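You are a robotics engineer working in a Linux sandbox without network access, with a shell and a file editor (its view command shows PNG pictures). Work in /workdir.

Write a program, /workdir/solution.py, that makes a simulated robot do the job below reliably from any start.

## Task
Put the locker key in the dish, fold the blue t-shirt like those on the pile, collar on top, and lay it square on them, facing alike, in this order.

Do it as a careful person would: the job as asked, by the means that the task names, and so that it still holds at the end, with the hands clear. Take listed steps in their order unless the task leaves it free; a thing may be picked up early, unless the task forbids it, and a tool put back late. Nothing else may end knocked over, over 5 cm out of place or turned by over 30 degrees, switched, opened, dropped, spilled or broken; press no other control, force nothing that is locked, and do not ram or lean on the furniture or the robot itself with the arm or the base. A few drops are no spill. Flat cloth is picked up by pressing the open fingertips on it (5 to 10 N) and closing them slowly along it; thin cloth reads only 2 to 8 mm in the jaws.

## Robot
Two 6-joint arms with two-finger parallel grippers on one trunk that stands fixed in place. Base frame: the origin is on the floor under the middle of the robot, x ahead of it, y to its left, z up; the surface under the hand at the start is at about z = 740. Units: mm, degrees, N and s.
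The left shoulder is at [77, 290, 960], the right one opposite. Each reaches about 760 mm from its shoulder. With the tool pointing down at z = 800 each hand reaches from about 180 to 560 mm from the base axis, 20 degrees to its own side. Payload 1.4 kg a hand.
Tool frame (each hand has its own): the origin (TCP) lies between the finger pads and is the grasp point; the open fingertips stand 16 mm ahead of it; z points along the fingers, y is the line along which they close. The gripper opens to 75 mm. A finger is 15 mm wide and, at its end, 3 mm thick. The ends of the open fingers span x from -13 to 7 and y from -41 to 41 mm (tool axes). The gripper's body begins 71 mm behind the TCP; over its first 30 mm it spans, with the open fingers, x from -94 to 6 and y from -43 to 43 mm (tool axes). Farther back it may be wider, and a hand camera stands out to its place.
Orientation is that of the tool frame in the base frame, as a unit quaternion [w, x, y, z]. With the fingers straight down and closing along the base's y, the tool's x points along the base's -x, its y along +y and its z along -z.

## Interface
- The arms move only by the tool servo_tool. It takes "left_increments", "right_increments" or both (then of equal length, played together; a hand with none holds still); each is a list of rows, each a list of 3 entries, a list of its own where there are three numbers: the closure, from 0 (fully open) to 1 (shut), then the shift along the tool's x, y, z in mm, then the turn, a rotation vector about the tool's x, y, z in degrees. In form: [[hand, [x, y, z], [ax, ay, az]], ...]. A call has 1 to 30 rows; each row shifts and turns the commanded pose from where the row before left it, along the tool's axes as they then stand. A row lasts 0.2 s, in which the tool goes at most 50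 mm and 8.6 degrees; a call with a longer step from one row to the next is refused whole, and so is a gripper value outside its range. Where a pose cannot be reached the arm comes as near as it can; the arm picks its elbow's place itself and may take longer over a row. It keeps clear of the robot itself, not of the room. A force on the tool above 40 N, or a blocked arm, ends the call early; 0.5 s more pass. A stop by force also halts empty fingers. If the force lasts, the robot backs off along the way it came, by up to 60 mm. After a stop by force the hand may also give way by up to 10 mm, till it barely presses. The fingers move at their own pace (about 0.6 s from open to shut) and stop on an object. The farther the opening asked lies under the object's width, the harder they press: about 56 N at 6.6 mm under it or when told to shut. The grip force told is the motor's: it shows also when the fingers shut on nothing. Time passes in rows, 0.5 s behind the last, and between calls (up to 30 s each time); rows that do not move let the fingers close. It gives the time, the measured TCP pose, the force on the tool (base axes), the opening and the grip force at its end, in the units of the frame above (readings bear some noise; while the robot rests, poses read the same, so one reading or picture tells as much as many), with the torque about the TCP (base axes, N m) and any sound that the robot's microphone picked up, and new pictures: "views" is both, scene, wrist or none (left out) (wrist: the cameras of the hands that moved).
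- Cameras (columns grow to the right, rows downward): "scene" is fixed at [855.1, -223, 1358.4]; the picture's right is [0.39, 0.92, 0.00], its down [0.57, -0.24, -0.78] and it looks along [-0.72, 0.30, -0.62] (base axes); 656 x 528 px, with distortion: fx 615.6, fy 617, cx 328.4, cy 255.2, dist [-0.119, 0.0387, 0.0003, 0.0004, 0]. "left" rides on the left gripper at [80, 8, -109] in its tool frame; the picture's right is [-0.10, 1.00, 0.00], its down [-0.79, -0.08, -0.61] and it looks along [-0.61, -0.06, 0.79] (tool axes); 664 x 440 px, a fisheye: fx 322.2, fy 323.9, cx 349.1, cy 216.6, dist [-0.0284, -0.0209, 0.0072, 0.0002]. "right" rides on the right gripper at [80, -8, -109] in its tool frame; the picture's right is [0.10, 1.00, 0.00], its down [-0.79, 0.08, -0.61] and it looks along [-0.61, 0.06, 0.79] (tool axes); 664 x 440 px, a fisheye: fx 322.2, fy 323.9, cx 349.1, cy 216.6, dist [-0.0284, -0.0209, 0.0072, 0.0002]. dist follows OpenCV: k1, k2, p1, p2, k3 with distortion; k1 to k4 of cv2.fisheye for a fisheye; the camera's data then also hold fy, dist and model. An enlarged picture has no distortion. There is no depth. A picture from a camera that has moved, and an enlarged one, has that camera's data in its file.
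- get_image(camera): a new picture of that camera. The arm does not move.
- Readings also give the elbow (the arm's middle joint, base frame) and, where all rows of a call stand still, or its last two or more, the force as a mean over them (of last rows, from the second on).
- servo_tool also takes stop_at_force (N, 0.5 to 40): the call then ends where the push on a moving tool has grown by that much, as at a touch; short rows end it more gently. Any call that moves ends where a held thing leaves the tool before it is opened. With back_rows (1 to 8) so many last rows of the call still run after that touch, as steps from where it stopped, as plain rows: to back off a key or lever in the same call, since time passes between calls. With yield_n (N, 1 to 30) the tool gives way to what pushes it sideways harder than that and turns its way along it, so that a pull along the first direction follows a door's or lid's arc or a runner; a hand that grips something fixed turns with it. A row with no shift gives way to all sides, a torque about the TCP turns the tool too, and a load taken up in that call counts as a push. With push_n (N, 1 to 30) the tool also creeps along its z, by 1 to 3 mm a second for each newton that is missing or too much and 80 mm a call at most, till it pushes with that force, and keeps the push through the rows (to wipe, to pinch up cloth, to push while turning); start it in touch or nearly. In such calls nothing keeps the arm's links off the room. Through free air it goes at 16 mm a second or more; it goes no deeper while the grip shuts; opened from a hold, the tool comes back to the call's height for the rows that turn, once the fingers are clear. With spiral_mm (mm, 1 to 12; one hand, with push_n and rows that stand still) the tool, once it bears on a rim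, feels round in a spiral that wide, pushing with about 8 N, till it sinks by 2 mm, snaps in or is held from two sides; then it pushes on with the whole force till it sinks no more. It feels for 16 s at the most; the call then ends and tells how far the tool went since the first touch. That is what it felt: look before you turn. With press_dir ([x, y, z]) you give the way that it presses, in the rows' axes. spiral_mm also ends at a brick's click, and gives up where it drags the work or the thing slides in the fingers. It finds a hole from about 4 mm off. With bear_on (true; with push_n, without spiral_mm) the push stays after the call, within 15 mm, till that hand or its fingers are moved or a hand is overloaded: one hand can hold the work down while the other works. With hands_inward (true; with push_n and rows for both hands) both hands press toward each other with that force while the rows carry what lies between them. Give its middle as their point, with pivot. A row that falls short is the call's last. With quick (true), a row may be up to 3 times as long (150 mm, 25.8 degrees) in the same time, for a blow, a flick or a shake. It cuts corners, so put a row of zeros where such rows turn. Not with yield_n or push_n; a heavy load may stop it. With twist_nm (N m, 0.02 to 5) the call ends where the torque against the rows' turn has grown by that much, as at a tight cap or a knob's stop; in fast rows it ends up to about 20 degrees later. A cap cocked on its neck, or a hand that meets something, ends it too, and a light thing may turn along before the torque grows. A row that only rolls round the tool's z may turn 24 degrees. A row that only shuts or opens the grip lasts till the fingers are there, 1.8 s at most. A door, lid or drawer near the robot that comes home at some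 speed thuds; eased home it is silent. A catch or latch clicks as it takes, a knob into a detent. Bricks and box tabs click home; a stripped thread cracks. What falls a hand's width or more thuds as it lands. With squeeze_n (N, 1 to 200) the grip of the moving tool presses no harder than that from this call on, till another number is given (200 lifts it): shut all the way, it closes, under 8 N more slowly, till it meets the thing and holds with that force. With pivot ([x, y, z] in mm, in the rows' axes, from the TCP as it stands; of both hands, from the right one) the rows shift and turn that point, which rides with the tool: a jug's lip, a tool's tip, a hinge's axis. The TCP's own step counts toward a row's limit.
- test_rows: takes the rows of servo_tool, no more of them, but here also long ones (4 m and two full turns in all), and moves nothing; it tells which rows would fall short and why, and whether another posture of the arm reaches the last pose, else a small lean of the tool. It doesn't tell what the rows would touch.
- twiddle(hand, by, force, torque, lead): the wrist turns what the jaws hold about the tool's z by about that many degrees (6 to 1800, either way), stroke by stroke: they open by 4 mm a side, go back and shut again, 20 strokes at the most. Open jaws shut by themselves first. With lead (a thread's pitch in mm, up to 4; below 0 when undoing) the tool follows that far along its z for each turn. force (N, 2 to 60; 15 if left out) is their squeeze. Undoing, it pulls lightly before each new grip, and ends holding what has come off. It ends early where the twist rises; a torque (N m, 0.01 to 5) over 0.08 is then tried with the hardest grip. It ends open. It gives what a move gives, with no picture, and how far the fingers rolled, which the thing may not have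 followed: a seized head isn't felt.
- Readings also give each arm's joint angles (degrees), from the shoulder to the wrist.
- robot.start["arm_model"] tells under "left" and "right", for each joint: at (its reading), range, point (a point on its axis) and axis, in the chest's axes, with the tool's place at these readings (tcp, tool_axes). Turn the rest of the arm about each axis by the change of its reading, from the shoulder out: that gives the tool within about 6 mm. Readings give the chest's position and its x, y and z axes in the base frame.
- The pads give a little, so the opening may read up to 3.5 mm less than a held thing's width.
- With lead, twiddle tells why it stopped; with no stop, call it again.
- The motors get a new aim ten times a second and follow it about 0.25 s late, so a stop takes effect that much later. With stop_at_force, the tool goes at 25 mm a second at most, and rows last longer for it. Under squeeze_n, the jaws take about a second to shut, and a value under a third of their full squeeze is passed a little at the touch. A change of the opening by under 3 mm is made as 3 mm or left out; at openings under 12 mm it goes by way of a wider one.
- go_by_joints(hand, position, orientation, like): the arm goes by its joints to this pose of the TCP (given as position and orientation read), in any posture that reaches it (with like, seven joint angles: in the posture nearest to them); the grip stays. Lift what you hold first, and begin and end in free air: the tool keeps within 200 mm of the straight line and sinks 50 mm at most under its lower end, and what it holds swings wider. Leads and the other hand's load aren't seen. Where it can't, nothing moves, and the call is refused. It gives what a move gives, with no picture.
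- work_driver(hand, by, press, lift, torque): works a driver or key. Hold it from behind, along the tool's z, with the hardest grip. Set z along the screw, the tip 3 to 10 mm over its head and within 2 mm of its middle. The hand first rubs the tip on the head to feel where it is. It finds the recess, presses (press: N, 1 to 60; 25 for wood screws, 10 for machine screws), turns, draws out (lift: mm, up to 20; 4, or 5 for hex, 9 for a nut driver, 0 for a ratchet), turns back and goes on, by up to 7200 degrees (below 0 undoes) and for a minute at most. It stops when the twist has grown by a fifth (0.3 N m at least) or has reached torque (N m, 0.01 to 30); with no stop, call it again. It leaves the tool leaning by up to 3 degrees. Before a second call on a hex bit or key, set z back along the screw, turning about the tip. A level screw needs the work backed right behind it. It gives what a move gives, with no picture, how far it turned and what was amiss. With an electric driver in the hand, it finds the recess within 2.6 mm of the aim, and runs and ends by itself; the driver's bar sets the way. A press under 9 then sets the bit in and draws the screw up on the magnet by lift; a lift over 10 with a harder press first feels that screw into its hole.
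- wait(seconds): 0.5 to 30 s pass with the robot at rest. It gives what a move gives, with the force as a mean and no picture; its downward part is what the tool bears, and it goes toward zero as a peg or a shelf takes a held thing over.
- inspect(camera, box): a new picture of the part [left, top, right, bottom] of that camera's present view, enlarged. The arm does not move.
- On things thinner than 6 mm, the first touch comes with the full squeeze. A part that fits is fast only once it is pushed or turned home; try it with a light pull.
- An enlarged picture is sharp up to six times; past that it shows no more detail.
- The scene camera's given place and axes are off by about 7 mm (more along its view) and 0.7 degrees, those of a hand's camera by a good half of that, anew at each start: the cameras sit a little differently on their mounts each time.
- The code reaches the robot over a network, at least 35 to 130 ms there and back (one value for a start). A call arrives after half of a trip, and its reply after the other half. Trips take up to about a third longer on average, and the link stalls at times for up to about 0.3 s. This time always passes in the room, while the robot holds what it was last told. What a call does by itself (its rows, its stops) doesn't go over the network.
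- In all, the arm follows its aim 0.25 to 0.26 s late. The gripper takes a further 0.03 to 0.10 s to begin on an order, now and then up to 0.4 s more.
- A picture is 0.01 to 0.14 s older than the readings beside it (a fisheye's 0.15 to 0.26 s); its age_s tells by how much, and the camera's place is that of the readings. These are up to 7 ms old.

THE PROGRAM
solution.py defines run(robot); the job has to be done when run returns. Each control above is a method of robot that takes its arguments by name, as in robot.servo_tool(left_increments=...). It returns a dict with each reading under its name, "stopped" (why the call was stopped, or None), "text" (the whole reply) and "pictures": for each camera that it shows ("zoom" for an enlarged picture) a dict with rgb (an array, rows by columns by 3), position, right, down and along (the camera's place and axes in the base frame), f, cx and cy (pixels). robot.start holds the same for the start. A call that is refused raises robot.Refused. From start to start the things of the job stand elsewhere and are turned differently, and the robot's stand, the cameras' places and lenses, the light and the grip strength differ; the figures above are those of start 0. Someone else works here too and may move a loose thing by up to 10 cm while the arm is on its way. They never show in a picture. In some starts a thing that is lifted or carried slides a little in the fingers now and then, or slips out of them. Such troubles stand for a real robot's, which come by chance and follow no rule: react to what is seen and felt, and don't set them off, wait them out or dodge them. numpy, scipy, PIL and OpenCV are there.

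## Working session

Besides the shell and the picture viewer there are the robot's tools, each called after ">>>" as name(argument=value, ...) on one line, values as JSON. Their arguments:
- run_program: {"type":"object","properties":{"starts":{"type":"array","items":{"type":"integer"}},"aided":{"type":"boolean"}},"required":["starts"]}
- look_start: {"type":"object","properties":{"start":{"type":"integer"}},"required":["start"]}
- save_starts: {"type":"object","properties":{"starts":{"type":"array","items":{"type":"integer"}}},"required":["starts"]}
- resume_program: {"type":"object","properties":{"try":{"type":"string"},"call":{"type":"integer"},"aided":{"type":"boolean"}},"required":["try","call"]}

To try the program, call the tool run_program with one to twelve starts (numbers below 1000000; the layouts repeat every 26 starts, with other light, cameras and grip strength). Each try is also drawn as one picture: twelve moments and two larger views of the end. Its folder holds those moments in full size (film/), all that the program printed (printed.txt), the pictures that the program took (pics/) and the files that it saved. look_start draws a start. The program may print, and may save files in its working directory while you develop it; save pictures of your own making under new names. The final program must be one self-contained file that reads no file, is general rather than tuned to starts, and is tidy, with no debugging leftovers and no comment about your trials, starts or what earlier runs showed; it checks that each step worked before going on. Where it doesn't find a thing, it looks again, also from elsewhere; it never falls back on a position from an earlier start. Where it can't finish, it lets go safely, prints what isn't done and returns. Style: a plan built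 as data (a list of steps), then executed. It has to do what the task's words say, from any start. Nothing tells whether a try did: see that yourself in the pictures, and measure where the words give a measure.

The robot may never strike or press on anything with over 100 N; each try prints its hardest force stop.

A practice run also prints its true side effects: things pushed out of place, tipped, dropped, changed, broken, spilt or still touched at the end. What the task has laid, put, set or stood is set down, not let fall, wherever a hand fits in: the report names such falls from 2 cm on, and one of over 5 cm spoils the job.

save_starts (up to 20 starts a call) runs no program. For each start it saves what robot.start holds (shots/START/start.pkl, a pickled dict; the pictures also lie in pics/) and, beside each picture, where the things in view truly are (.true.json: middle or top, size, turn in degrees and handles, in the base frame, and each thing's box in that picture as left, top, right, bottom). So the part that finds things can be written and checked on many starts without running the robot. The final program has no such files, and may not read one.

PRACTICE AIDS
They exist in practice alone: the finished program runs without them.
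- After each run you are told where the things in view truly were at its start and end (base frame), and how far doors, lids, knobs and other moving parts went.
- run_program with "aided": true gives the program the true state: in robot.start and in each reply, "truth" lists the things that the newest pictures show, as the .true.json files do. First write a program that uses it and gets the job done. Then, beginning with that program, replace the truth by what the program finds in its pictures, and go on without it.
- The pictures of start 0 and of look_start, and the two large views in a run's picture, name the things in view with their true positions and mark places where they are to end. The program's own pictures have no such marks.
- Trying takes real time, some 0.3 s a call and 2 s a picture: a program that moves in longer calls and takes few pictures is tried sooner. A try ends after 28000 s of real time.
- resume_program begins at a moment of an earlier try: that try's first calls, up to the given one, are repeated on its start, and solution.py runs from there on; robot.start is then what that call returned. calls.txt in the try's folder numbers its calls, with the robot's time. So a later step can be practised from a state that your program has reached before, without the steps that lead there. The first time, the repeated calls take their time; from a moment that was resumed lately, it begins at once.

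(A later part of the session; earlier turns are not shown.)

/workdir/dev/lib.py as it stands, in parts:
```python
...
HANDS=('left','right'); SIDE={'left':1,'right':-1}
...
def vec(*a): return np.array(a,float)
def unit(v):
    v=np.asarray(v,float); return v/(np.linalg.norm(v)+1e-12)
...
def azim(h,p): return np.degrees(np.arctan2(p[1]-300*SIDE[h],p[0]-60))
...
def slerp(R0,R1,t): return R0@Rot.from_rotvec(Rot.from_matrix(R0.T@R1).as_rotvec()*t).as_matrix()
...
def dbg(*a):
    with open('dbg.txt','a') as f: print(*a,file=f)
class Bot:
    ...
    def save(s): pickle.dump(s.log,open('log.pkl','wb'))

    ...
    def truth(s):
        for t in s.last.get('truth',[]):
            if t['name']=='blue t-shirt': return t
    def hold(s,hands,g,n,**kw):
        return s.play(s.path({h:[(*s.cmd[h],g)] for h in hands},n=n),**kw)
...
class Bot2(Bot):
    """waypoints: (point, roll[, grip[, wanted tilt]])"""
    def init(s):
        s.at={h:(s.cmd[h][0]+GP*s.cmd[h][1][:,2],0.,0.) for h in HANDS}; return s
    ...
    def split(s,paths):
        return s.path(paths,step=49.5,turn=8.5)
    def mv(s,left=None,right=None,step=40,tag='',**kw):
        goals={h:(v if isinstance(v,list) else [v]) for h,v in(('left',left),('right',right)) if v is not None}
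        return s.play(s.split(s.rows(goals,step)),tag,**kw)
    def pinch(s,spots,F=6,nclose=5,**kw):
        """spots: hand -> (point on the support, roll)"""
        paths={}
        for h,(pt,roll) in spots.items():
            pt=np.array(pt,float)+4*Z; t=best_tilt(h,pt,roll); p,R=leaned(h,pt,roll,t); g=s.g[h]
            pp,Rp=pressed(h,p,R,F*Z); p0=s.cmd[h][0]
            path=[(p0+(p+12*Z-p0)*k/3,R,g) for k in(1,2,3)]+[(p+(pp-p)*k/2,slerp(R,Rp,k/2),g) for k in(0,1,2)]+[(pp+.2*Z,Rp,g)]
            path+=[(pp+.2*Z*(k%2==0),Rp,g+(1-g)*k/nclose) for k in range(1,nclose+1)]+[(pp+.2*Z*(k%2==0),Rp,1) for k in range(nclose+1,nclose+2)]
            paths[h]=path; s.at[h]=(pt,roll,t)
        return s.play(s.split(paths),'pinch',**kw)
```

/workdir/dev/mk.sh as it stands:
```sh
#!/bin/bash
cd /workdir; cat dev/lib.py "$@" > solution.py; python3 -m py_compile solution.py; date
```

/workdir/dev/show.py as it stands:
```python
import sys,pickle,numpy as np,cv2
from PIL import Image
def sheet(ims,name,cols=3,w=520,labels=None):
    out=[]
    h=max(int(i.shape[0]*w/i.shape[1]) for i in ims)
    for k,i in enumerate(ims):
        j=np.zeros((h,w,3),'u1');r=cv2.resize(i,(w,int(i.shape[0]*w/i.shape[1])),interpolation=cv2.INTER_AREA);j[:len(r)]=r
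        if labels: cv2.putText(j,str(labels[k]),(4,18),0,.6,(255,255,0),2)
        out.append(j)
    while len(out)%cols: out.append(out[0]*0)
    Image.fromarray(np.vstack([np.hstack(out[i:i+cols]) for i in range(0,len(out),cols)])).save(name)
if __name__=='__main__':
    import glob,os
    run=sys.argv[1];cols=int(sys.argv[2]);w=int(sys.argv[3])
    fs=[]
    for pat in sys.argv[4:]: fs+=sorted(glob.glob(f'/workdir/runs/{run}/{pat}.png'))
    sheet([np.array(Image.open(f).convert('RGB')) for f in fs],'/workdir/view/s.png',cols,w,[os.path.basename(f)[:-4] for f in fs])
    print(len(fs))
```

>>> run_program(starts=[3,29,55,81,107,133,159,185,211,237,263,289], aided=true)

```text
start 3: the program ran to its end; ended at 27 s after 9 calls; force stops 0; side effects: none; picture: runs/010_start3/film.png
truly, at the start (base frame, mm): locker key middle [339.0, -194.0, 748.0], turned 101.0 degrees; dish top [479.0, 390.0, 744.0], turned -88.0 degrees; blue t-shirt middle [467.0, 16.0, 755.0], its own corners (two of the hem, then the upper outer ends) [[648.0, 304.0, 742.0], [287.0, 276.0, 742.0], [372.0, 12.0, 741.0], [561.0, 31.0, 741.0]], the middle of its top edge [453.0, -71.0, 772.0], 39% lying open; dish middle [479.0, 390.0, 752.0], turned -88.0 degrees
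truly, at the end (base frame, mm): locker key middle [339.0, -194.0, 748.0], turned 101.0 degrees; dish top [479.0, 390.0, 744.0], turned -88.0 degrees; blue t-shirt middle [516.0, -31.0, 754.0], its own corners (two of the hem, then the upper outer ends) [[590.0, 237.0, 741.0], [353.0, 309.0, 742.0], [277.0, -71.0, 746.0], [560.0, -87.0, 741.0]], the middle of its top edge [590.0, -154.0, 767.0], 51% lying open

start 29: the program ran to its end; ended at 26 s after 9 calls; force stops 0; side effects: none; picture: runs/010_start29/film.png
truly, at the start (base frame, mm): locker key middle [339.0, -194.0, 748.0], turned 101.0 degrees; dish top [479.0, 390.0, 744.0], turned -88.0 degrees; blue t-shirt middle [467.0, 16.0, 755.0], its own corners (two of the hem, then the upper outer ends) [[648.0, 304.0, 742.0], [287.0, 276.0, 742.0], [372.0, 12.0, 741.0], [561.0, 31.0, 741.0]], the middle of its top edge [453.0, -71.0, 772.0], 39% lying open; dish middle [479.0, 390.0, 752.0], turned -88.0 degrees; folded blue t-shirt middle [542.0, -453.0, 769.0], turned -78.0 degrees; folded blue t-shirt middle [558.0, -452.0, 749.0], turned -80.0 degrees
truly, at the end (base frame, mm): locker key middle [339.0, -194.0, 748.0], turned 101.0 degrees; dish top [479.0, 390.0, 744.0], turned -88.0 degrees; blue t-shirt middle [527.0, -77.0, 756.0], its own corners (two of the hem, then the upper outer ends) [[511.0, 101.0, 742.0], [436.0, 264.0, 742.0], [317.0, -97.0, 742.0], [530.0, -112.0, 741.0]], the middle of its top edge [597.0, -177.0, 777.0], 42% lying open

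start 55: the program ran to its end; ended at 27 s after 9 calls; force stops 0; side effects: none; picture: runs/010_start55/film.png
truly, at the start (base frame, mm): locker key middle [339.0, -194.0, 748.0], turned 101.0 degrees; dish top [479.0, 390.0, 744.0], turned -88.0 degrees; blue t-shirt middle [467.0, 16.0, 755.0], its own corners (two of the hem, then the upper outer ends) [[648.0, 304.0, 742.0], [287.0, 276.0, 742.0], [372.0, 12.0, 741.0], [561.0, 31.0, 741.0]], the middle of its top edge [453.0, -71.0, 772.0], 39% lying open; dish middle [479.0, 390.0, 752.0], turned -88.0 degrees
truly, at the end (base frame, mm): locker key middle [339.0, -194.0, 748.0], turned 101.0 degrees; dish top [479.0, 390.0, 744.0], turned -88.0 degrees; blue t-shirt middle [531.0, -117.0, 758.0], its own corners (two of the hem, then the upper outer ends) [[514.0, 1.0, 742.0], [540.0, 209.0, 743.0], [304.0, -96.0, 741.0], [535.0, -146.0, 741.0]], the middle of its top edge [607.0, -177.0, 776.0], 35% lying open

start 81: the program ran to its end; ended at 27 s after 9 calls; force stops 0; side effects: none; picture: runs/010_start81/film.png
truly, at the start (base frame, mm): locker key middle [339.0, -194.0, 748.0], turned 101.0 degrees; dish top [479.0, 390.0, 744.0], turned -88.0 degrees; blue t-shirt middle [467.0, 16.0, 755.0], its own corners (two of the hem, then the upper outer ends) [[648.0, 304.0, 742.0], [287.0, 276.0, 742.0], [372.0, 12.0, 741.0], [561.0, 31.0, 741.0]], the middle of its top edge [453.0, -71.0, 772.0], 39% lying open; dish middle [479.0, 390.0, 752.0], turned -88.0 degrees
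truly, at the end (base frame, mm): locker key middle [339.0, -194.0, 748.0], turned 101.0 degrees; dish top [479.0, 390.0, 744.0], turned -88.0 degrees; blue t-shirt middle [520.0, -39.0, 753.0], its own corners (two of the hem, then the upper outer ends) [[569.0, 225.0, 741.0], [346.0, 299.0, 742.0], [295.0, -91.0, 741.0], [573.0, -103.0, 741.0]], the middle of its top edge [608.0, -187.0, 747.0], 52% lying open

start 107: the program ran to its end; ended at 31 s after 9 calls; force stops 0; side effects: none; picture: runs/010_start107/film.png
truly, at the start (base frame, mm): locker key middle [339.0, -194.0, 748.0], turned 101.0 degrees; dish top [479.0, 390.0, 744.0], turned -88.0 degrees; blue t-shirt middle [467.0, 16.0, 755.0], its own corners (two of the hem, then the upper outer ends) [[648.0, 304.0, 742.0], [287.0, 276.0, 742.0], [372.0, 12.0, 741.0], [561.0, 31.0, 741.0]], the middle of its top edge [453.0, -71.0, 772.0], 39% lying open
truly, at the end (base frame, mm): locker key middle [339.0, -194.0, 748.0], turned 101.0 degrees; dish top [479.0, 390.0, 744.0], turned -88.0 degrees; blue t-shirt middle [527.0, -76.0, 757.0], its own corners (two of the hem, then the upper outer ends) [[496.0, 97.0, 742.0], [454.0, 273.0, 742.0], [297.0, -91.0, 741.0], [547.0, -118.0, 741.0]], the middle of its top edge [573.0, -171.0, 775.0], 41% lying open

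start 133: the program ran to its end; ended at 28 s after 9 calls; force stops 0; side effects: none; picture: runs/010_start133/film.png
truly, at the start (base frame, mm): locker key middle [339.0, -194.0, 748.0], turned 101.0 degrees; dish top [479.0, 390.0, 744.0], turned -88.0 degrees; blue t-shirt middle [467.0, 16.0, 755.0], its own corners (two of the hem, then the upper outer ends) [[648.0, 304.0, 742.0], [287.0, 276.0, 742.0], [372.0, 12.0, 741.0], [561.0, 31.0, 741.0]], the middle of its top edge [453.0, -71.0, 772.0], 39% lying open; dish middle [479.0, 390.0, 752.0], turned -88.0 degrees
truly, at the end (base frame, mm): locker key middle [339.0, -194.0, 748.0], turned 101.0 degrees; dish top [479.0, 390.0, 744.0], turned -88.0 degrees; blue t-shirt middle [519.0, -103.0, 758.0], its own corners (two of the hem, then the upper outer ends) [[456.0, 19.0, 742.0], [561.0, 204.0, 742.0], [287.0, -92.0, 741.0], [510.0, -140.0, 741.0]], the middle of its top edge [576.0, -160.0, 770.0], 31% lying open

start 159: the program ran to its end; ended at 26 s after 9 calls; force stops 0; side effects: none; picture: runs/010_start159/film.png
truly, at the start (base frame, mm): locker key middle [339.0, -194.0, 748.0], turned 101.0 degrees; dish top [479.0, 390.0, 744.0], turned -88.0 degrees; blue t-shirt middle [467.0, 16.0, 755.0], its own corners (two of the hem, then the upper outer ends) [[648.0, 304.0, 742.0], [287.0, 276.0, 742.0], [372.0, 12.0, 741.0], [561.0, 31.0, 741.0]], the middle of its top edge [453.0, -71.0, 772.0], 39% lying open; dish middle [479.0, 390.0, 752.0], turned -88.0 degrees
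truly, at the end (base frame, mm): locker key middle [339.0, -194.0, 748.0], turned 101.0 degrees; dish top [479.0, 390.0, 744.0], turned -88.0 degrees; blue t-shirt middle [517.0, -60.0, 754.0], its own corners (two of the hem, then the upper outer ends) [[564.0, 214.0, 741.0], [367.0, 281.0, 742.0], [306.0, -105.0, 744.0], [547.0, -127.0, 741.0]], the middle of its top edge [607.0, -192.0, 770.0], 48% lying open

start 185: the program ran to its end; ended at 26 s after 9 calls; force stops 0; side effects: none; picture: runs/010_start185/film.png
truly, at the start (base frame, mm): locker key middle [339.0, -194.0, 748.0], turned 101.0 degrees; dish top [479.0, 390.0, 744.0], turned -88.0 degrees; blue t-shirt middle [467.0, 16.0, 755.0], its own corners (two of the hem, then the upper outer ends) [[648.0, 304.0, 742.0], [287.0, 276.0, 742.0], [372.0, 12.0, 741.0], [561.0, 31.0, 741.0]], the middle of its top edge [453.0, -71.0, 772.0], 39% lying open; dish middle [479.0, 390.0, 752.0], turned -88.0 degrees
truly, at the end (base frame, mm): locker key middle [339.0, -194.0, 748.0], turned 101.0 degrees; dish top [479.0, 390.0, 744.0], turned -88.0 degrees; blue t-shirt middle [534.0, -92.0, 755.0], its own corners (two of the hem, then the upper outer ends) [[487.0, 68.0, 742.0], [462.0, 251.0, 742.0], [296.0, -104.0, 741.0], [566.0, -161.0, 741.0]], the middle of its top edge [609.0, -156.0, 779.0], 43% lying open

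start 211: the program ran to its end; ended at 27 s after 9 calls; force stops 0; side effects: none; picture: runs/010_start211/film.png
truly, at the start (base frame, mm): locker key middle [339.0, -194.0, 748.0], turned 101.0 degrees; dish top [479.0, 390.0, 744.0], turned -88.0 degrees; blue t-shirt middle [467.0, 16.0, 755.0], its own corners (two of the hem, then the upper outer ends) [[648.0, 304.0, 742.0], [287.0, 276.0, 742.0], [372.0, 12.0, 741.0], [561.0, 31.0, 741.0]], the middle of its top edge [453.0, -71.0, 772.0], 39% lying open; dish middle [479.0, 390.0, 752.0], turned -88.0 degrees
truly, at the end (base frame, mm): locker key middle [339.0, -194.0, 748.0], turned 101.0 degrees; dish top [479.0, 390.0, 744.0], turned -88.0 degrees; blue t-shirt middle [532.0, -139.0, 759.0], its own corners (two of the hem, then the upper outer ends) [[510.0, -45.0, 742.0], [567.0, 183.0, 742.0], [275.0, -105.0, 743.0], [509.0, -203.0, 741.0]], the middle of its top edge [600.0, -178.0, 793.0], 34% lying open

start 237: the program ran to its end; ended at 30 s after 9 calls; force stops 0; side effects: none; picture: runs/010_start237/film.png
truly, at the start (base frame, mm): locker key middle [339.0, -194.0, 748.0], turned 101.0 degrees; dish top [479.0, 390.0, 744.0], turned -88.0 degrees; blue t-shirt middle [467.0, 16.0, 755.0], its own corners (two of the hem, then the upper outer ends) [[648.0, 304.0, 742.0], [287.0, 276.0, 742.0], [372.0, 12.0, 741.0], [561.0, 31.0, 741.0]], the middle of its top edge [453.0, -71.0, 772.0], 39% lying open; dish middle [479.0, 390.0, 752.0], turned -88.0 degrees
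truly, at the end (base frame, mm): locker key middle [339.0, -194.0, 748.0], turned 101.0 degrees; dish top [479.0, 390.0, 744.0], turned -88.0 degrees; blue t-shirt middle [465.0, -79.0, 755.0], its own corners (two of the hem, then the upper outer ends) [[607.0, 109.0, 742.0], [272.0, 223.0, 742.0], [324.0, -169.0, 741.0], [609.0, -108.0, 741.0]], the middle of its top edge [517.0, -178.0, 742.0], 48% lying open

start 263: the program ran to its end; ended at 31 s after 9 calls; force stops 0; side effects: none; picture: runs/010_start263/film.png
truly, at the start (base frame, mm): locker key middle [339.0, -194.0, 748.0], turned 101.0 degrees; dish top [479.0, 390.0, 744.0], turned -88.0 degrees; blue t-shirt middle [467.0, 16.0, 755.0], its own corners (two of the hem, then the upper outer ends) [[648.0, 304.0, 742.0], [287.0, 276.0, 742.0], [372.0, 12.0, 741.0], [561.0, 31.0, 741.0]], the middle of its top edge [453.0, -71.0, 772.0], 39% lying open; dish middle [479.0, 390.0, 752.0], turned -88.0 degrees
truly, at the end (base frame, mm): locker key middle [314.0, -193.0, 748.0], turned 105.0 degrees; dish top [479.0, 390.0, 744.0], turned -88.0 degrees; blue t-shirt middle [510.0, -95.0, 754.0], its own corners (two of the hem, then the upper outer ends) [[629.0, 127.0, 742.0], [389.0, 268.0, 743.0], [352.0, -167.0, 741.0], [696.0, -168.0, 741.0]], the middle of its top edge [525.0, -194.0, 742.0], 53% lying open

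start 289: the program ran to its end; ended at 41 s after 9 calls; force stops 0; side effects: none; picture: runs/010_start289/film.png
truly, at the start (base frame, mm): locker key middle [339.0, -194.0, 748.0], turned 101.0 degrees; dish top [479.0, 390.0, 744.0], turned -88.0 degrees; blue t-shirt middle [467.0, 16.0, 755.0], its own corners (two of the hem, then the upper outer ends) [[648.0, 304.0, 742.0], [287.0, 276.0, 742.0], [372.0, 12.0, 741.0], [561.0, 31.0, 741.0]], the middle of its top edge [453.0, -71.0, 772.0], 39% lying open; folded blue t-shirt middle [542.0, -453.0, 769.0], turned -78.0 degrees; folded blue t-shirt middle [558.0, -452.0, 749.0], turned -80.0 degrees; dish middle [479.0, 390.0, 752.0], turned -88.0 degrees
truly, at the end (base frame, mm): locker key middle [338.0, -197.0, 748.0], turned 105.0 degrees; dish top [479.0, 390.0, 744.0], turned -88.0 degrees; blue t-shirt middle [497.0, -108.0, 757.0], its own corners (two of the hem, then the upper outer ends) [[538.0, -95.0, 744.0], [448.0, 188.0, 742.0], [341.0, -183.0, 758.0], [662.0, -115.0, 741.0]], the middle of its top edge [566.0, -202.0, 742.0], 38% lying open
```

```bash
cd /workdir; python3 dev/v.py 010 4 420 -1:right; cp view/s.png view/s2.png; python3 dev/v.py 010 4 420 5:scene
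```

```text
(no output)
```

View /workdir/view/s2.png

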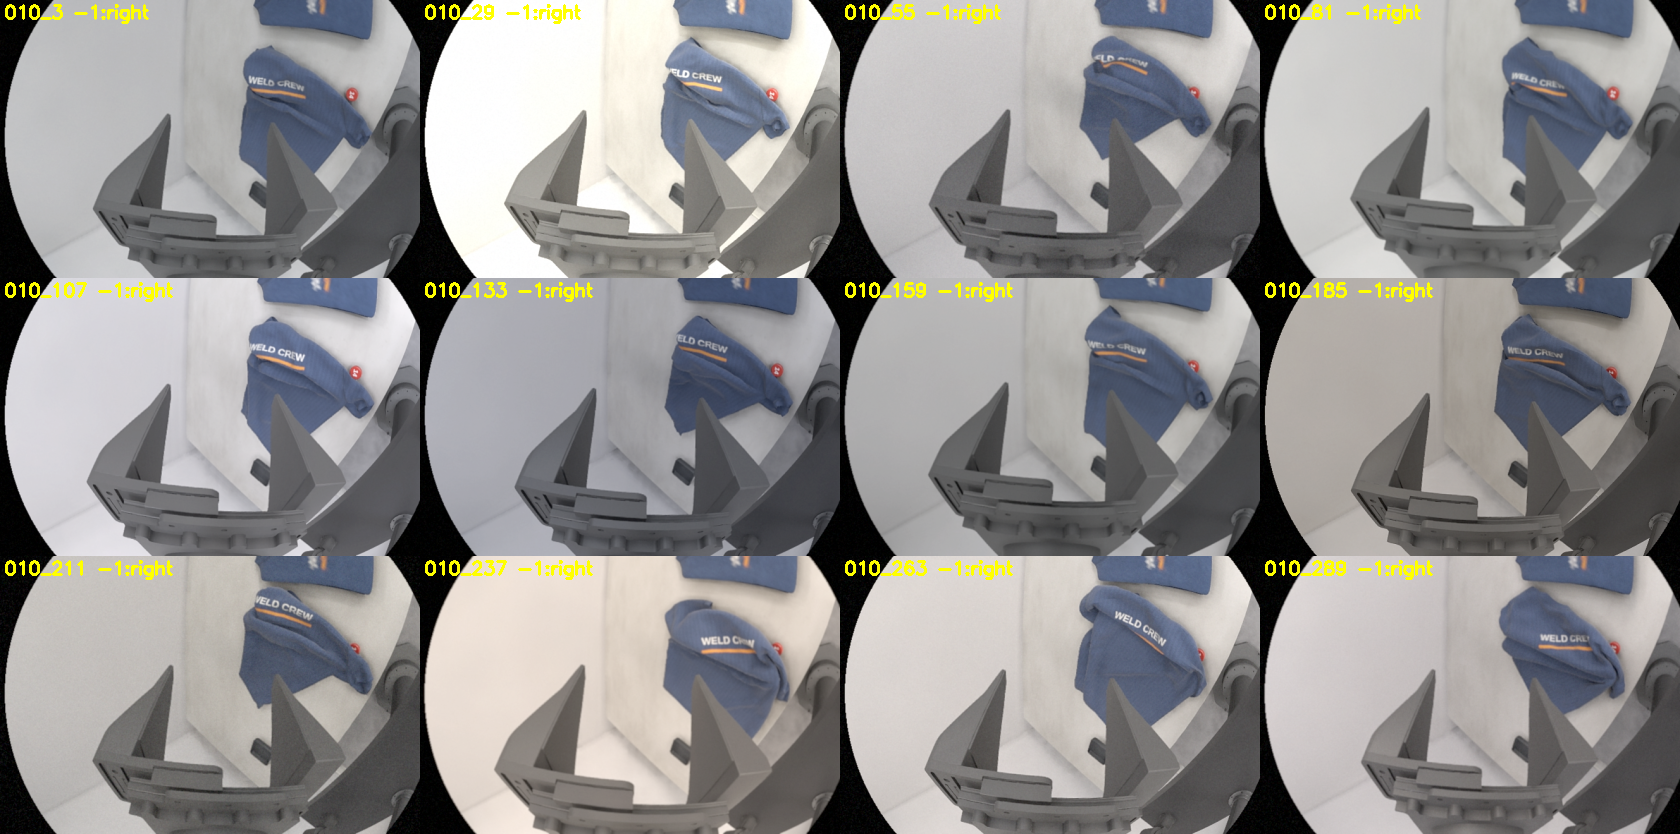

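View /workdir/view/s.png

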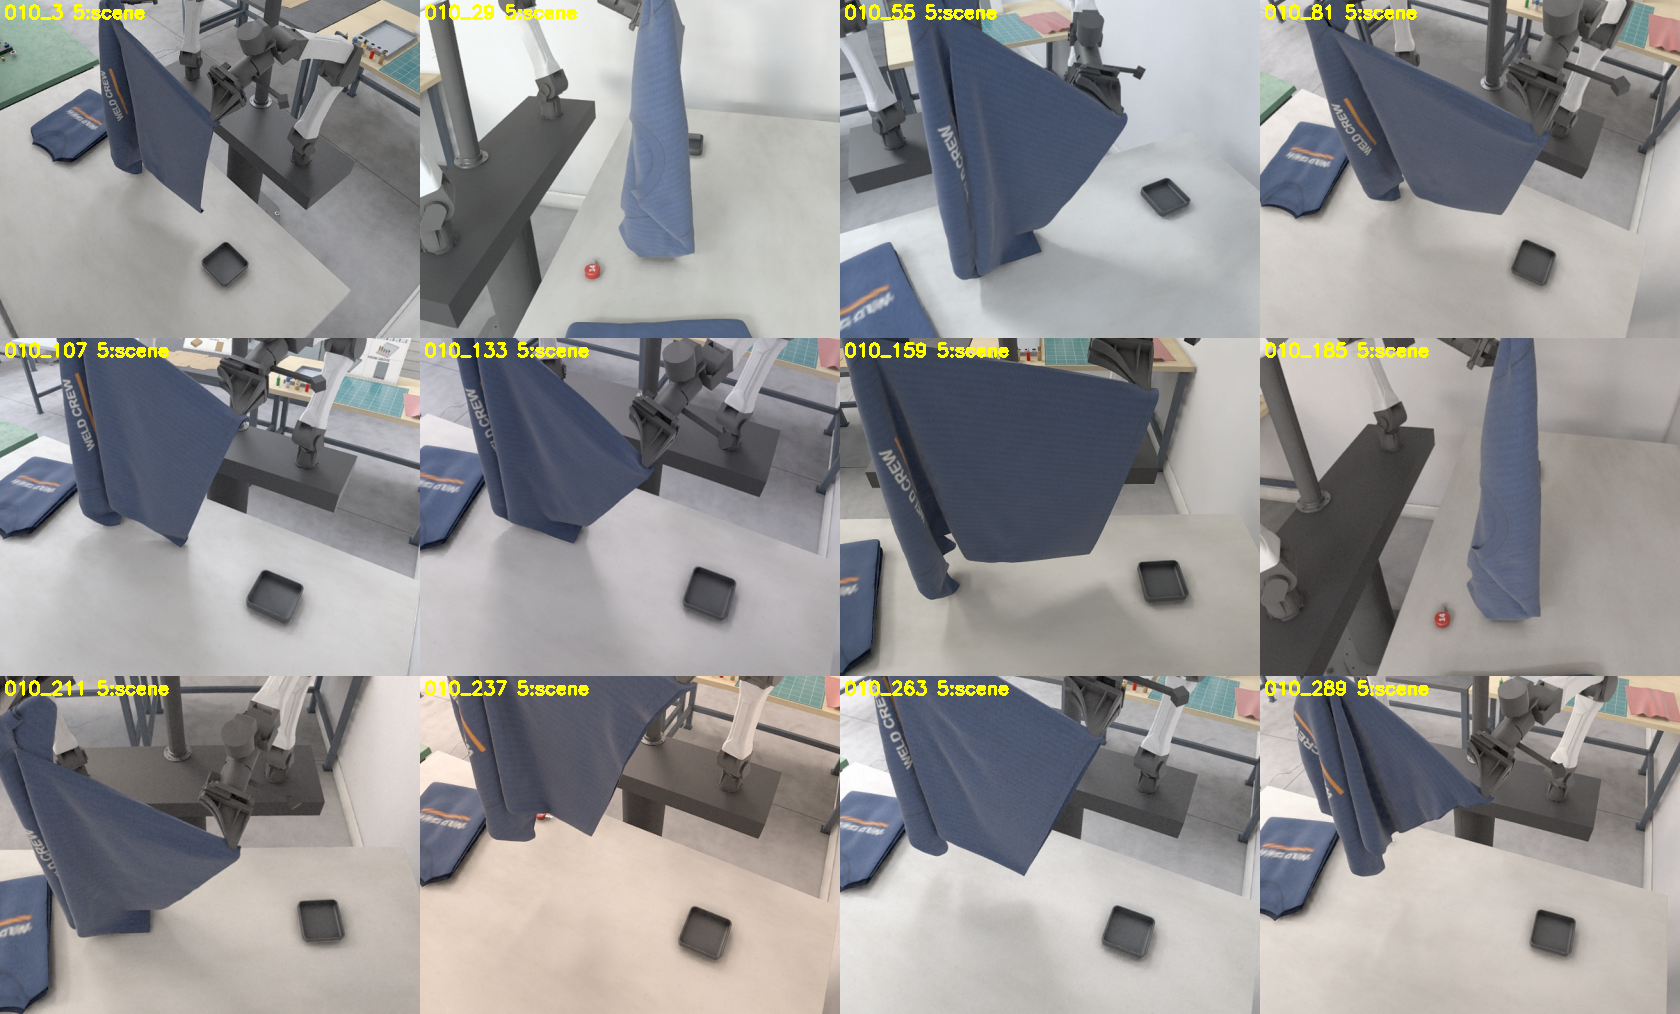

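```bash
cd /workdir; python3 - <<'E'
s=open('dev/lib.py').read()
s=s.replace("path=[(p0+(p+12*Z-p0)*k/3,R,g) for k in(1,2,3)]+[(p+(pp-p)*k/2,slerp(R,Rp,k/2),g) for k in(0,1,2)]+[(pp+.2*Z,Rp,g)]","path=[(p0+(p+12*Z-p0)*k/3,slerp(s.cmd[h][1],R,k/3),g) for k in(1,2,3)]+[(p+(pp-p)*k/2,slerp(R,Rp,k/2),g) for k in(0,1,2)]+[(pp+1.2*Z,Rp,g)]")
s=s.replace("pp+.2*Z*(k%2==0)","pp+1.2*Z*(k%2==0)")
s+='''
def look(b,views='both'):
    b.mv((vec(380,290,1190),-90,0,45),(vec(380,-290,1190),90,0,45),step=48)
    return b.hold(HANDS,0,1,views=views)
def variant():
    import os
    return int(os.getcwd().split('start')[-1].split('_')[0])//26
def hd(a): return vec(np.cos(np.radians(a)),np.sin(np.radians(a)),0)
def head(v): return np.degrees(np.arctan2(v[1],v[0]))
'''
open('dev/lib.py','w').write(s)
E
cat > dev/e6.py <<'E'
def run(robot):
    b=Bot2(robot).init(); v=variant()
    N=vec(305,256,740); a=azim('right',N)
    b.mv([(vec(330,400,1000),20,0),(vec(250,560,1000),50,0)],[(vec(330,-50,950),45,.4),(N+70*Z,a,.4)],step=48)
    b.pinch({'right':(N,a)},views='wrist')
    b.mv([(vec(250,560,1000),50),(vec(330,400,1000),20),(vec(380,290,1000),-40)],[(N+40*Z,a),(vec(300,50,800),55),(vec(310,-120,800),45)],step=40,views='both')
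    T=b.truth(); dbg(T); F=vec(*T['own_corners'][0]); F[2]=740
    d=unit((vec(310,-120,740)-F)); inw=np.cross(Z,d); k=[22,85][v%2]
    P=F+d*k+inw*22; ro=head(-d)-90
    b.mv((P+70*Z,ro,.4),views='wrist')
    b.pinch({'left':(P,ro)})
    W=450-18-k-12; ang=[0,25,50][v//2%3]; u=hd(-ang); w=hd(90-ang)
    def pair(c,ro=None): return (c+w*W/2,-ang),(c-w*W/2,-ang*.5)
    def both(cs,**kw):
        ps=[pair(c) for c in cs]; return b.mv([p[0] for p in ps],[p[1] for p in ps],**kw)
    c0=[vec(560,0,0),vec(480,-30,0),vec(410,-80,0)][v//2%3]
    b.mv([(P+60*Z,ro)],[(vec(310,-120,810),45)])
    both([vec(450,30,1000),vec(c0[0]-60,c0[1],1300),vec(c0[0]-50,c0[1],1440)],step=45)
    b.hold(HANDS,1,4,views='scene'); T=b.truth(); dbg(T)
    zt=1440-(T['neck'][2]-742)
    tr=[270,250,260][v//2%3]
    if v<6: cs=[c0+Z*(zt+10),c0-u*tr+Z*(zt+10-tr)]
    else: cs=[c0+Z*(zt+10),c0+Z*(zt-50)-u*10,c0-u*130+Z*(zt-90),c0-u*tr+Z*(zt+30-tr)]
    both(cs,step=35,views='scene'); dbg(b.truth())
    l,r=pair(cs[-1]); e=cs[-1]*vec(1,1,0)
    l2,r2=pair(vec(max(e[0],320),e[1]+110,930))
    b.mv([l2,l2,(vec(l2[0][0]+20,330,800),0),(vec(l2[0][0]+20,330,775),0,.3),(vec(l2[0][0]+20,330,900),0,0)],[r2,(r2[0]+2*Z,r2[1],0),(vec(330,-200,1000),30),(vec(330,-200,1000),30),(vec(330,-220,1050),50)])
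    look(b)
    dbg(b.truth())
    b.save()
E
dev/mk.sh dev/e6.py
```

```text
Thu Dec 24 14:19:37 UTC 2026
```

>>> run_program(starts=[3,29,55,81,107,133,159,185,211,237,263,289], aided=true)

```text
start 3: the program ran to its end; ended at 35 s after 12 calls; force stops 0; side effects: none; picture: runs/011_start3/film.png
truly, at the start (base frame, mm): locker key middle [339.0, -194.0, 748.0], turned 101.0 degrees; dish top [479.0, 390.0, 744.0], turned -88.0 degrees; blue t-shirt middle [467.0, 16.0, 755.0], its own corners (two of the hem, then the upper outer ends) [[648.0, 304.0, 742.0], [287.0, 276.0, 742.0], [372.0, 12.0, 741.0], [561.0, 31.0, 741.0]], the middle of its top edge [453.0, -71.0, 772.0], 39% lying open; dish middle [479.0, 390.0, 752.0], turned -88.0 degrees
truly, at the end (base frame, mm): locker key middle [339.0, -194.0, 748.0], turned 101.0 degrees; dish top [479.0, 390.0, 744.0], turned -88.0 degrees; blue t-shirt middle [385.0, 63.0, 753.0], its own corners (two of the hem, then the upper outer ends) [[329.0, 364.0, 742.0], [318.0, -69.0, 783.0], [479.0, -237.0, 753.0], [510.0, 217.0, 748.0]], the middle of its top edge [520.0, 50.0, 742.0], 44% lying open

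start 29: the program ran to its end; ended at 35 s after 12 calls; force stops 0; side effects: none; picture: runs/011_start29/film.png
truly, at the start (base frame, mm): locker key middle [339.0, -194.0, 748.0], turned 101.0 degrees; dish top [479.0, 390.0, 744.0], turned -88.0 degrees; blue t-shirt middle [467.0, 16.0, 755.0], its own corners (two of the hem, then the upper outer ends) [[648.0, 304.0, 742.0], [287.0, 276.0, 742.0], [372.0, 12.0, 741.0], [561.0, 31.0, 741.0]], the middle of its top edge [453.0, -71.0, 772.0], 39% lying open; dish middle [479.0, 390.0, 752.0], turned -88.0 degrees; folded blue t-shirt middle [542.0, -453.0, 769.0], turned -78.0 degrees; folded blue t-shirt middle [558.0, -452.0, 749.0], turned -80.0 degrees
truly, at the end (base frame, mm): locker key middle [339.0, -194.0, 748.0], turned 101.0 degrees; dish top [479.0, 390.0, 744.0], turned -88.0 degrees; blue t-shirt middle [388.0, 77.0, 755.0], its own corners (two of the hem, then the upper outer ends) [[291.0, 356.0, 742.0], [377.0, -21.0, 762.0], [492.0, -200.0, 756.0], [519.0, 133.0, 757.0]], the middle of its top edge [514.0, 67.0, 742.0], 42% lying open

start 55: the program ran to its end; ended at 35 s after 12 calls; force stops 0; side effects: none; picture: runs/011_start55/film.png
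truly, at the start (base frame, mm): locker key middle [339.0, -194.0, 748.0], turned 101.0 degrees; dish top [479.0, 390.0, 744.0], turned -88.0 degrees; blue t-shirt middle [467.0, 16.0, 755.0], its own corners (two of the hem, then the upper outer ends) [[648.0, 304.0, 742.0], [287.0, 276.0, 742.0], [372.0, 12.0, 741.0], [561.0, 31.0, 741.0]], the middle of its top edge [453.0, -71.0, 772.0], 39% lying open; dish middle [479.0, 390.0, 752.0], turned -88.0 degrees
truly, at the end (base frame, mm): locker key middle [339.0, -194.0, 748.0], turned 101.0 degrees; dish top [479.0, 390.0, 744.0], turned -88.0 degrees; blue t-shirt middle [348.0, 95.0, 749.0], its own corners (two of the hem, then the upper outer ends) [[412.0, 383.0, 794.0], [185.0, 141.0, 687.0], [309.0, -197.0, 761.0], [469.0, 248.0, 743.0]], the middle of its top edge [431.0, 14.0, 742.0], 41% lying open

start 81: the program ran to its end; ended at 35 s after 12 calls; force stops 0; side effects: none; picture: runs/011_start81/film.png
truly, at the start (base frame, mm): locker key middle [339.0, -194.0, 748.0], turned 101.0 degrees; dish top [479.0, 390.0, 744.0], turned -88.0 degrees; blue t-shirt middle [467.0, 16.0, 755.0], its own corners (two of the hem, then the upper outer ends) [[648.0, 304.0, 742.0], [287.0, 276.0, 742.0], [372.0, 12.0, 741.0], [561.0, 31.0, 741.0]], the middle of its top edge [453.0, -71.0, 772.0], 39% lying open; dish middle [479.0, 390.0, 752.0], turned -88.0 degrees
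truly, at the end (base frame, mm): locker key middle [339.0, -194.0, 748.0], turned 101.0 degrees; dish top [479.0, 390.0, 744.0], turned -88.0 degrees; blue t-shirt middle [344.0, 116.0, 753.0], its own corners (two of the hem, then the upper outer ends) [[374.0, 370.0, 742.0], [307.0, 64.0, 766.0], [319.0, -179.0, 761.0], [494.0, 132.0, 751.0]], the middle of its top edge [440.0, 36.0, 742.0], 37% lying open

start 107: the program ran to its end; ended at 40 s after 13 calls; force stops 0; side effects: none; picture: runs/011_start107/film.png
truly, at the start (base frame, mm): locker key middle [339.0, -194.0, 748.0], turned 101.0 degrees; dish top [479.0, 390.0, 744.0], turned -88.0 degrees; blue t-shirt middle [467.0, 16.0, 755.0], its own corners (two of the hem, then the upper outer ends) [[648.0, 304.0, 742.0], [287.0, 276.0, 742.0], [372.0, 12.0, 741.0], [561.0, 31.0, 741.0]], the middle of its top edge [453.0, -71.0, 772.0], 39% lying open
truly, at the end (base frame, mm): locker key middle [339.0, -194.0, 748.0], turned 101.0 degrees; dish top [479.0, 390.0, 744.0], turned -88.0 degrees; blue t-shirt middle [322.0, 140.0, 701.0], its own corners (two of the hem, then the upper outer ends) [[543.0, 365.0, 766.0], [162.0, 211.0, 654.0], [232.0, -52.0, 447.0], [524.0, 90.0, 755.0]], the middle of its top edge [323.0, -70.0, 742.0], 34% lying open

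start 133: the program ran to its end; ended at 37 s after 12 calls; force stops 0; side effects: none; picture: runs/011_start133/film.png
truly, at the start (base frame, mm): locker key middle [339.0, -194.0, 748.0], turned 101.0 degrees; dish top [479.0, 390.0, 744.0], turned -88.0 degrees; blue t-shirt middle [467.0, 16.0, 755.0], its own corners (two of the hem, then the upper outer ends) [[648.0, 304.0, 742.0], [287.0, 276.0, 742.0], [372.0, 12.0, 741.0], [561.0, 31.0, 741.0]], the middle of its top edge [453.0, -71.0, 772.0], 39% lying open; dish middle [479.0, 390.0, 752.0], turned -88.0 degrees
truly, at the end (base frame, mm): locker key middle [339.0, -194.0, 748.0], turned 101.0 degrees; dish top [479.0, 390.0, 744.0], turned -88.0 degrees; blue t-shirt middle [353.0, 114.0, 739.0], its own corners (two of the hem, then the upper outer ends) [[442.0, 375.0, 746.0], [201.0, 211.0, 658.0], [229.0, -153.0, 612.0], [537.0, 59.0, 765.0]], the middle of its top edge [403.0, -9.0, 742.0], 37% lying open

start 159: the program ran to its end; ended at 35 s after 12 calls; force stops 0; side effects: none; picture: runs/011_start159/film.png
truly, at the start (base frame, mm): locker key middle [339.0, -194.0, 748.0], turned 101.0 degrees; dish top [479.0, 390.0, 744.0], turned -88.0 degrees; blue t-shirt middle [467.0, 16.0, 755.0], its own corners (two of the hem, then the upper outer ends) [[648.0, 304.0, 742.0], [287.0, 276.0, 742.0], [372.0, 12.0, 741.0], [561.0, 31.0, 741.0]], the middle of its top edge [453.0, -71.0, 772.0], 39% lying open; dish middle [479.0, 390.0, 752.0], turned -88.0 degrees
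truly, at the end (base frame, mm): locker key middle [339.0, -194.0, 748.0], turned 101.0 degrees; dish top [479.0, 390.0, 744.0], turned -88.0 degrees; blue t-shirt middle [374.0, 51.0, 757.0], its own corners (two of the hem, then the upper outer ends) [[329.0, 351.0, 742.0], [307.0, -76.0, 800.0], [454.0, -256.0, 749.0], [410.0, 266.0, 741.0]], the middle of its top edge [501.0, 21.0, 742.0], 41% lying open

start 185: the program ran to its end; ended at 35 s after 12 calls; force stops 0; side effects: none; picture: runs/011_start185/film.png
truly, at the start (base frame, mm): locker key middle [339.0, -194.0, 748.0], turned 101.0 degrees; dish top [479.0, 390.0, 744.0], turned -88.0 degrees; blue t-shirt middle [467.0, 16.0, 755.0], its own corners (two of the hem, then the upper outer ends) [[648.0, 304.0, 742.0], [287.0, 276.0, 742.0], [372.0, 12.0, 741.0], [561.0, 31.0, 741.0]], the middle of its top edge [453.0, -71.0, 772.0], 39% lying open; dish middle [479.0, 390.0, 752.0], turned -88.0 degrees
truly, at the end (base frame, mm): locker key middle [339.0, -194.0, 748.0], turned 101.0 degrees; dish top [479.0, 390.0, 744.0], turned -88.0 degrees; blue t-shirt middle [377.0, 79.0, 755.0], its own corners (two of the hem, then the upper outer ends) [[288.0, 330.0, 754.0], [353.0, -47.0, 765.0], [502.0, -193.0, 755.0], [496.0, 131.0, 750.0]], the middle of its top edge [502.0, 63.0, 742.0], 40% lying open

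start 211: the program ran to its end; ended at 35 s after 12 calls; force stops 0; side effects: none; picture: runs/011_start211/film.png
truly, at the start (base frame, mm): locker key middle [339.0, -194.0, 748.0], turned 101.0 degrees; dish top [479.0, 390.0, 744.0], turned -88.0 degrees; blue t-shirt middle [467.0, 16.0, 755.0], its own corners (two of the hem, then the upper outer ends) [[648.0, 304.0, 742.0], [287.0, 276.0, 742.0], [372.0, 12.0, 741.0], [561.0, 31.0, 741.0]], the middle of its top edge [453.0, -71.0, 772.0], 39% lying open; dish middle [479.0, 390.0, 752.0], turned -88.0 degrees
truly, at the end (base frame, mm): locker key middle [339.0, -194.0, 748.0], turned 101.0 degrees; dish top [479.0, 390.0, 744.0], turned -88.0 degrees; blue t-shirt middle [326.0, 99.0, 739.0], its own corners (two of the hem, then the upper outer ends) [[402.0, 378.0, 779.0], [240.0, 31.0, 786.0], [221.0, -249.0, 689.0], [495.0, 226.0, 753.0]], the middle of its top edge [424.0, -6.0, 742.0], 37% lying open

start 237: the program ran to its end; ended at 35 s after 12 calls; force stops 0; side effects: none; picture: runs/011_start237/film.png
truly, at the start (base frame, mm): locker key middle [339.0, -194.0, 748.0], turned 101.0 degrees; dish top [479.0, 390.0, 744.0], turned -88.0 degrees; blue t-shirt middle [467.0, 16.0, 755.0], its own corners (two of the hem, then the upper outer ends) [[648.0, 304.0, 742.0], [287.0, 276.0, 742.0], [372.0, 12.0, 741.0], [561.0, 31.0, 741.0]], the middle of its top edge [453.0, -71.0, 772.0], 39% lying open; dish middle [479.0, 390.0, 752.0], turned -88.0 degrees
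truly, at the end (base frame, mm): locker key middle [339.0, -194.0, 748.0], turned 101.0 degrees; dish top [479.0, 390.0, 744.0], turned -88.0 degrees; blue t-shirt middle [329.0, 109.0, 753.0], its own corners (two of the hem, then the upper outer ends) [[381.0, 371.0, 749.0], [311.0, 67.0, 773.0], [276.0, -126.0, 741.0], [426.0, 258.0, 747.0]], the middle of its top edge [429.0, 40.0, 742.0], 36% lying open

start 263: the program ran to its end; ended at 40 s after 13 calls; force stops 0; side effects: none; picture: runs/011_start263/film.png
truly, at the start (base frame, mm): locker key middle [339.0, -194.0, 748.0], turned 101.0 degrees; dish top [479.0, 390.0, 744.0], turned -88.0 degrees; blue t-shirt middle [467.0, 16.0, 755.0], its own corners (two of the hem, then the upper outer ends) [[648.0, 304.0, 742.0], [287.0, 276.0, 742.0], [372.0, 12.0, 741.0], [561.0, 31.0, 741.0]], the middle of its top edge [453.0, -71.0, 772.0], 39% lying open; dish middle [479.0, 390.0, 752.0], turned -88.0 degrees
truly, at the end (base frame, mm): locker key middle [339.0, -194.0, 748.0], turned 101.0 degrees; dish top [479.0, 390.0, 744.0], turned -88.0 degrees; blue t-shirt middle [328.0, 125.0, 710.0], its own corners (two of the hem, then the upper outer ends) [[551.0, 363.0, 762.0], [187.0, 213.0, 633.0], [254.0, -99.0, 498.0], [526.0, 96.0, 754.0]], the middle of its top edge [338.0, -42.0, 742.0], 36% lying open

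start 289: the program ran to its end; ended at 38 s after 12 calls; force stops 0; side effects: none; picture: runs/011_start289/film.png
truly, at the start (base frame, mm): locker key middle [339.0, -194.0, 748.0], turned 101.0 degrees; dish top [479.0, 390.0, 744.0], turned -88.0 degrees; blue t-shirt middle [467.0, 16.0, 755.0], its own corners (two of the hem, then the upper outer ends) [[648.0, 304.0, 742.0], [287.0, 276.0, 742.0], [372.0, 12.0, 741.0], [561.0, 31.0, 741.0]], the middle of its top edge [453.0, -71.0, 772.0], 39% lying open; folded blue t-shirt middle [542.0, -453.0, 769.0], turned -78.0 degrees; folded blue t-shirt middle [558.0, -452.0, 749.0], turned -80.0 degrees; dish middle [479.0, 390.0, 752.0], turned -88.0 degrees
truly, at the end (base frame, mm): locker key middle [339.0, -194.0, 748.0], turned 101.0 degrees; dish top [479.0, 390.0, 744.0], turned -88.0 degrees; blue t-shirt middle [352.0, 130.0, 737.0], its own corners (two of the hem, then the upper outer ends) [[435.0, 366.0, 746.0], [199.0, 153.0, 757.0], [227.0, -148.0, 620.0], [511.0, 78.0, 777.0]], the middle of its top edge [437.0, -8.0, 742.0], 37% lying open
```

```bash
cd /workdir; cut -c1-330 runs/011_start3/dbg.txt; python3 dev/v.py 011_start3,011_start29,011_start55,011_start81,011_start159,011_start185 6 280 3:scene 8:scene 9:scene -1:scene -1:left -1:right
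```

```text
#1 t=3.4  (3.7s) | l [ 247.9  556.5 1012.2] e[-1.5 -2.7  0.2] 0.6 F[-1.3 -0.7 -1.5] g75.0 | r [305.  247.2 824.8] e[ 2.6 -2.9  4.7] 0.6 F[-2.3 -2.8  0.8] g45.0  
#2 t=6.7 pinch (34.6s) | l [ 247.9  556.8 1012.3] e[-1.5 -2.4  0.3] 0.6 F[-1.  -3.2 -1.5] g75.0 | r [308.6 253.6 761.6] e[14.6 22.6 41.2] 6.5 F[-0.3 -2.1  7.4] g2.7  
#3 t=10.7  (53.5s) | l [ 375.   289.9 1011.6] e[-4.  -0.1 -0.4] 0.9 F[ 0.   0.6 -1.1] g75.0 | r [ 309.1 -117.6  809. ] e[-0.9  2.4 -3. ] 0.4 F[ 0.5  1.2 -1.3] g2.7  
{'name': 'blue t-shirt', 'centre': [454.0, -33.0, 759.0], 'corners': [[479.0, 277.0, 742.0], [291.0, -128.0, 808.0], [501.0, -235.0, 778.0], [610.0, 155.0, 747.0]], 'top_z': 809.0, 'own_corners': [[479.0, 277.0, 742.0], [303.0, -105.0, 784.0], [364.0, -35.0, 751.0], [552.0, 32.0, 741.0]], 'lies_open': 0.3, 'neck': [459.0, -85.0,
#4 t=12.6  (28.6s) | l [487.6 250.4 822.9] e[-3.   2.3  0.9] 0.3 F[-2.5  0.8 -1. ] g45.0 | r [ 309.2 -117.6  809.1] e[-0.8  2.4 -2.9] 0.4 F[ 1.8  2.8 -1.4] g2.7  
#5 t=15.8 pinch (55.4s) | l [488.5 246.5 757.3] e[ 7.9 -2.2 16.1] 1.9 F[-1.6 -0.4  5.6] g3.6 | r [ 309.2 -117.7  809.1] e[-0.8  2.3 -2.9] 0.4 F[ 0.6  1.7 -1. ] g2.7  
#6 t=16.9  (19.7s) | l [486.2 248.  801.2] e[ -4.4  -0.1 -10.8] 1.4 F[-1.3  0.1 -2.3] g3.6 | r [ 307.1 -119.8  815.7] e[-2.9  0.2 -6.3] 0.7 F[-0.6  0.9 -2.4] g2.7  
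#7 t=21.8  (80.6s) | l [ 498.8  203.1 1426.9] e[  0.2   1.5 -10.5] 2.3 F[-2.8  0.5 -7. ] g3.6 | r [ 498.2 -199.6 1428.5] e[-0.4  2.  -8.9] 2.2 F[-4.6  0.2 -8.2] g2.7  
#8 t=23.2  (20.0s) | l [ 498.7  203.  1427.1] e[  0.1   1.4 -10.3] 2.3 F[-1.8 -0.4 -5.3] g3.6 | r [ 498.2 -199.7 1428.7] e[-0.4  1.9 -8.7] 2.1 F[-2.9  0.6 -5.1] g2.7  
{'name': 'blue t-shirt', 'centre': [521.0, 15.0, 1110.0], 'corners': [[498.0, 205.0, 1437.0], [452.0, -229.0, 882.0], [531.0, -203.0, 1030.0], [603.0, 210.0, 932.0]], 'top_z': 1464.0, 'own_corners': [[516.0, 208.0, 1413.0], [505.0, -183.0, 1446.0], [498.0, -217.0, 884.0], [536.0, 185.0, 933.0]], 'lies_open': 0.1, 'neck': [511.0,
#9 t=26.7  (35.7s) | l [ 288.2  201.6 1129.5] e[3.7 0.2 0.1] 0.7 F[1.1 0.9 0.6] g3.6 | r [ 287.  -201.5 1130.3] e[ 2.5 -0.1  0.9] 0.4 F[ 0.1 -1.3 -2. ] g2.7  
{'name': 'blue t-shirt', 'centre': [383.0, 19.0, 845.0], 'corners': [[272.0, 209.0, 1110.0], [263.0, -197.0, 1109.0], [495.0, -227.0, 741.0], [511.0, 292.0, 755.0]], 'top_z': 1134.0, 'own_corners': [[283.0, 211.0, 1108.0], [296.0, -185.0, 1118.0], [479.0, -237.0, 753.0], [512.0, 214.0, 751.0]], 'lies_open': 0.4, 'neck': [520.0, 
#10 t=30.8  (43.7s) | l [338.5 328.  906.2] e[-1.5 -2.  -5.8] 1.0 F[-1.   0.9 -1.2] g74.7 | r [ 327.8 -219.4 1057.8] e[ 0.3  1.3 -3.9] 0.9 F[-0.9  0.4 -2.3] g74.7  
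#11 t=34.2  (2.8s) | l [ 371.   290.7 1190.6] e[-0.5  0.4 -7.9] 1.5 F[0.7 1.1 0.8] g74.7 | r [ 370.9 -287.2 1193.7] e[-0.6  3.1 -4.8] 1.6 F[-0.6  0.2 -2.8] g74.7  
#12 t=35.0  (3.3s) | l [ 371.   290.6 1190.6] e[-0.5  0.3 -7.9] 1.5 F[ 0.7  0.4 -1.1] g74.7 | r [ 370.9 -287.3 1193.8] e[-0.6  3.  -4.7] 1.5 F[0.5 0.2 0.5] g74.7  
{'name': 'blue t-shirt', 'centre': [385.0, 63.0, 753.0], 'corners': [[329.0, 364.0, 742.0], [270.0, -158.0, 749.0], [466.0, -253.0, 746.0], [511.0, 292.0, 749.0]], 'top_z': 790.0, 'own_corners': [[329.0, 364.0, 742.0], [318.0, -69.0, 783.0], [479.0, -237.0, 753.0], [510.0, 217.0, 748.0]], 'lies_open': 0.44, 'neck': [520.0, 50.0,
```

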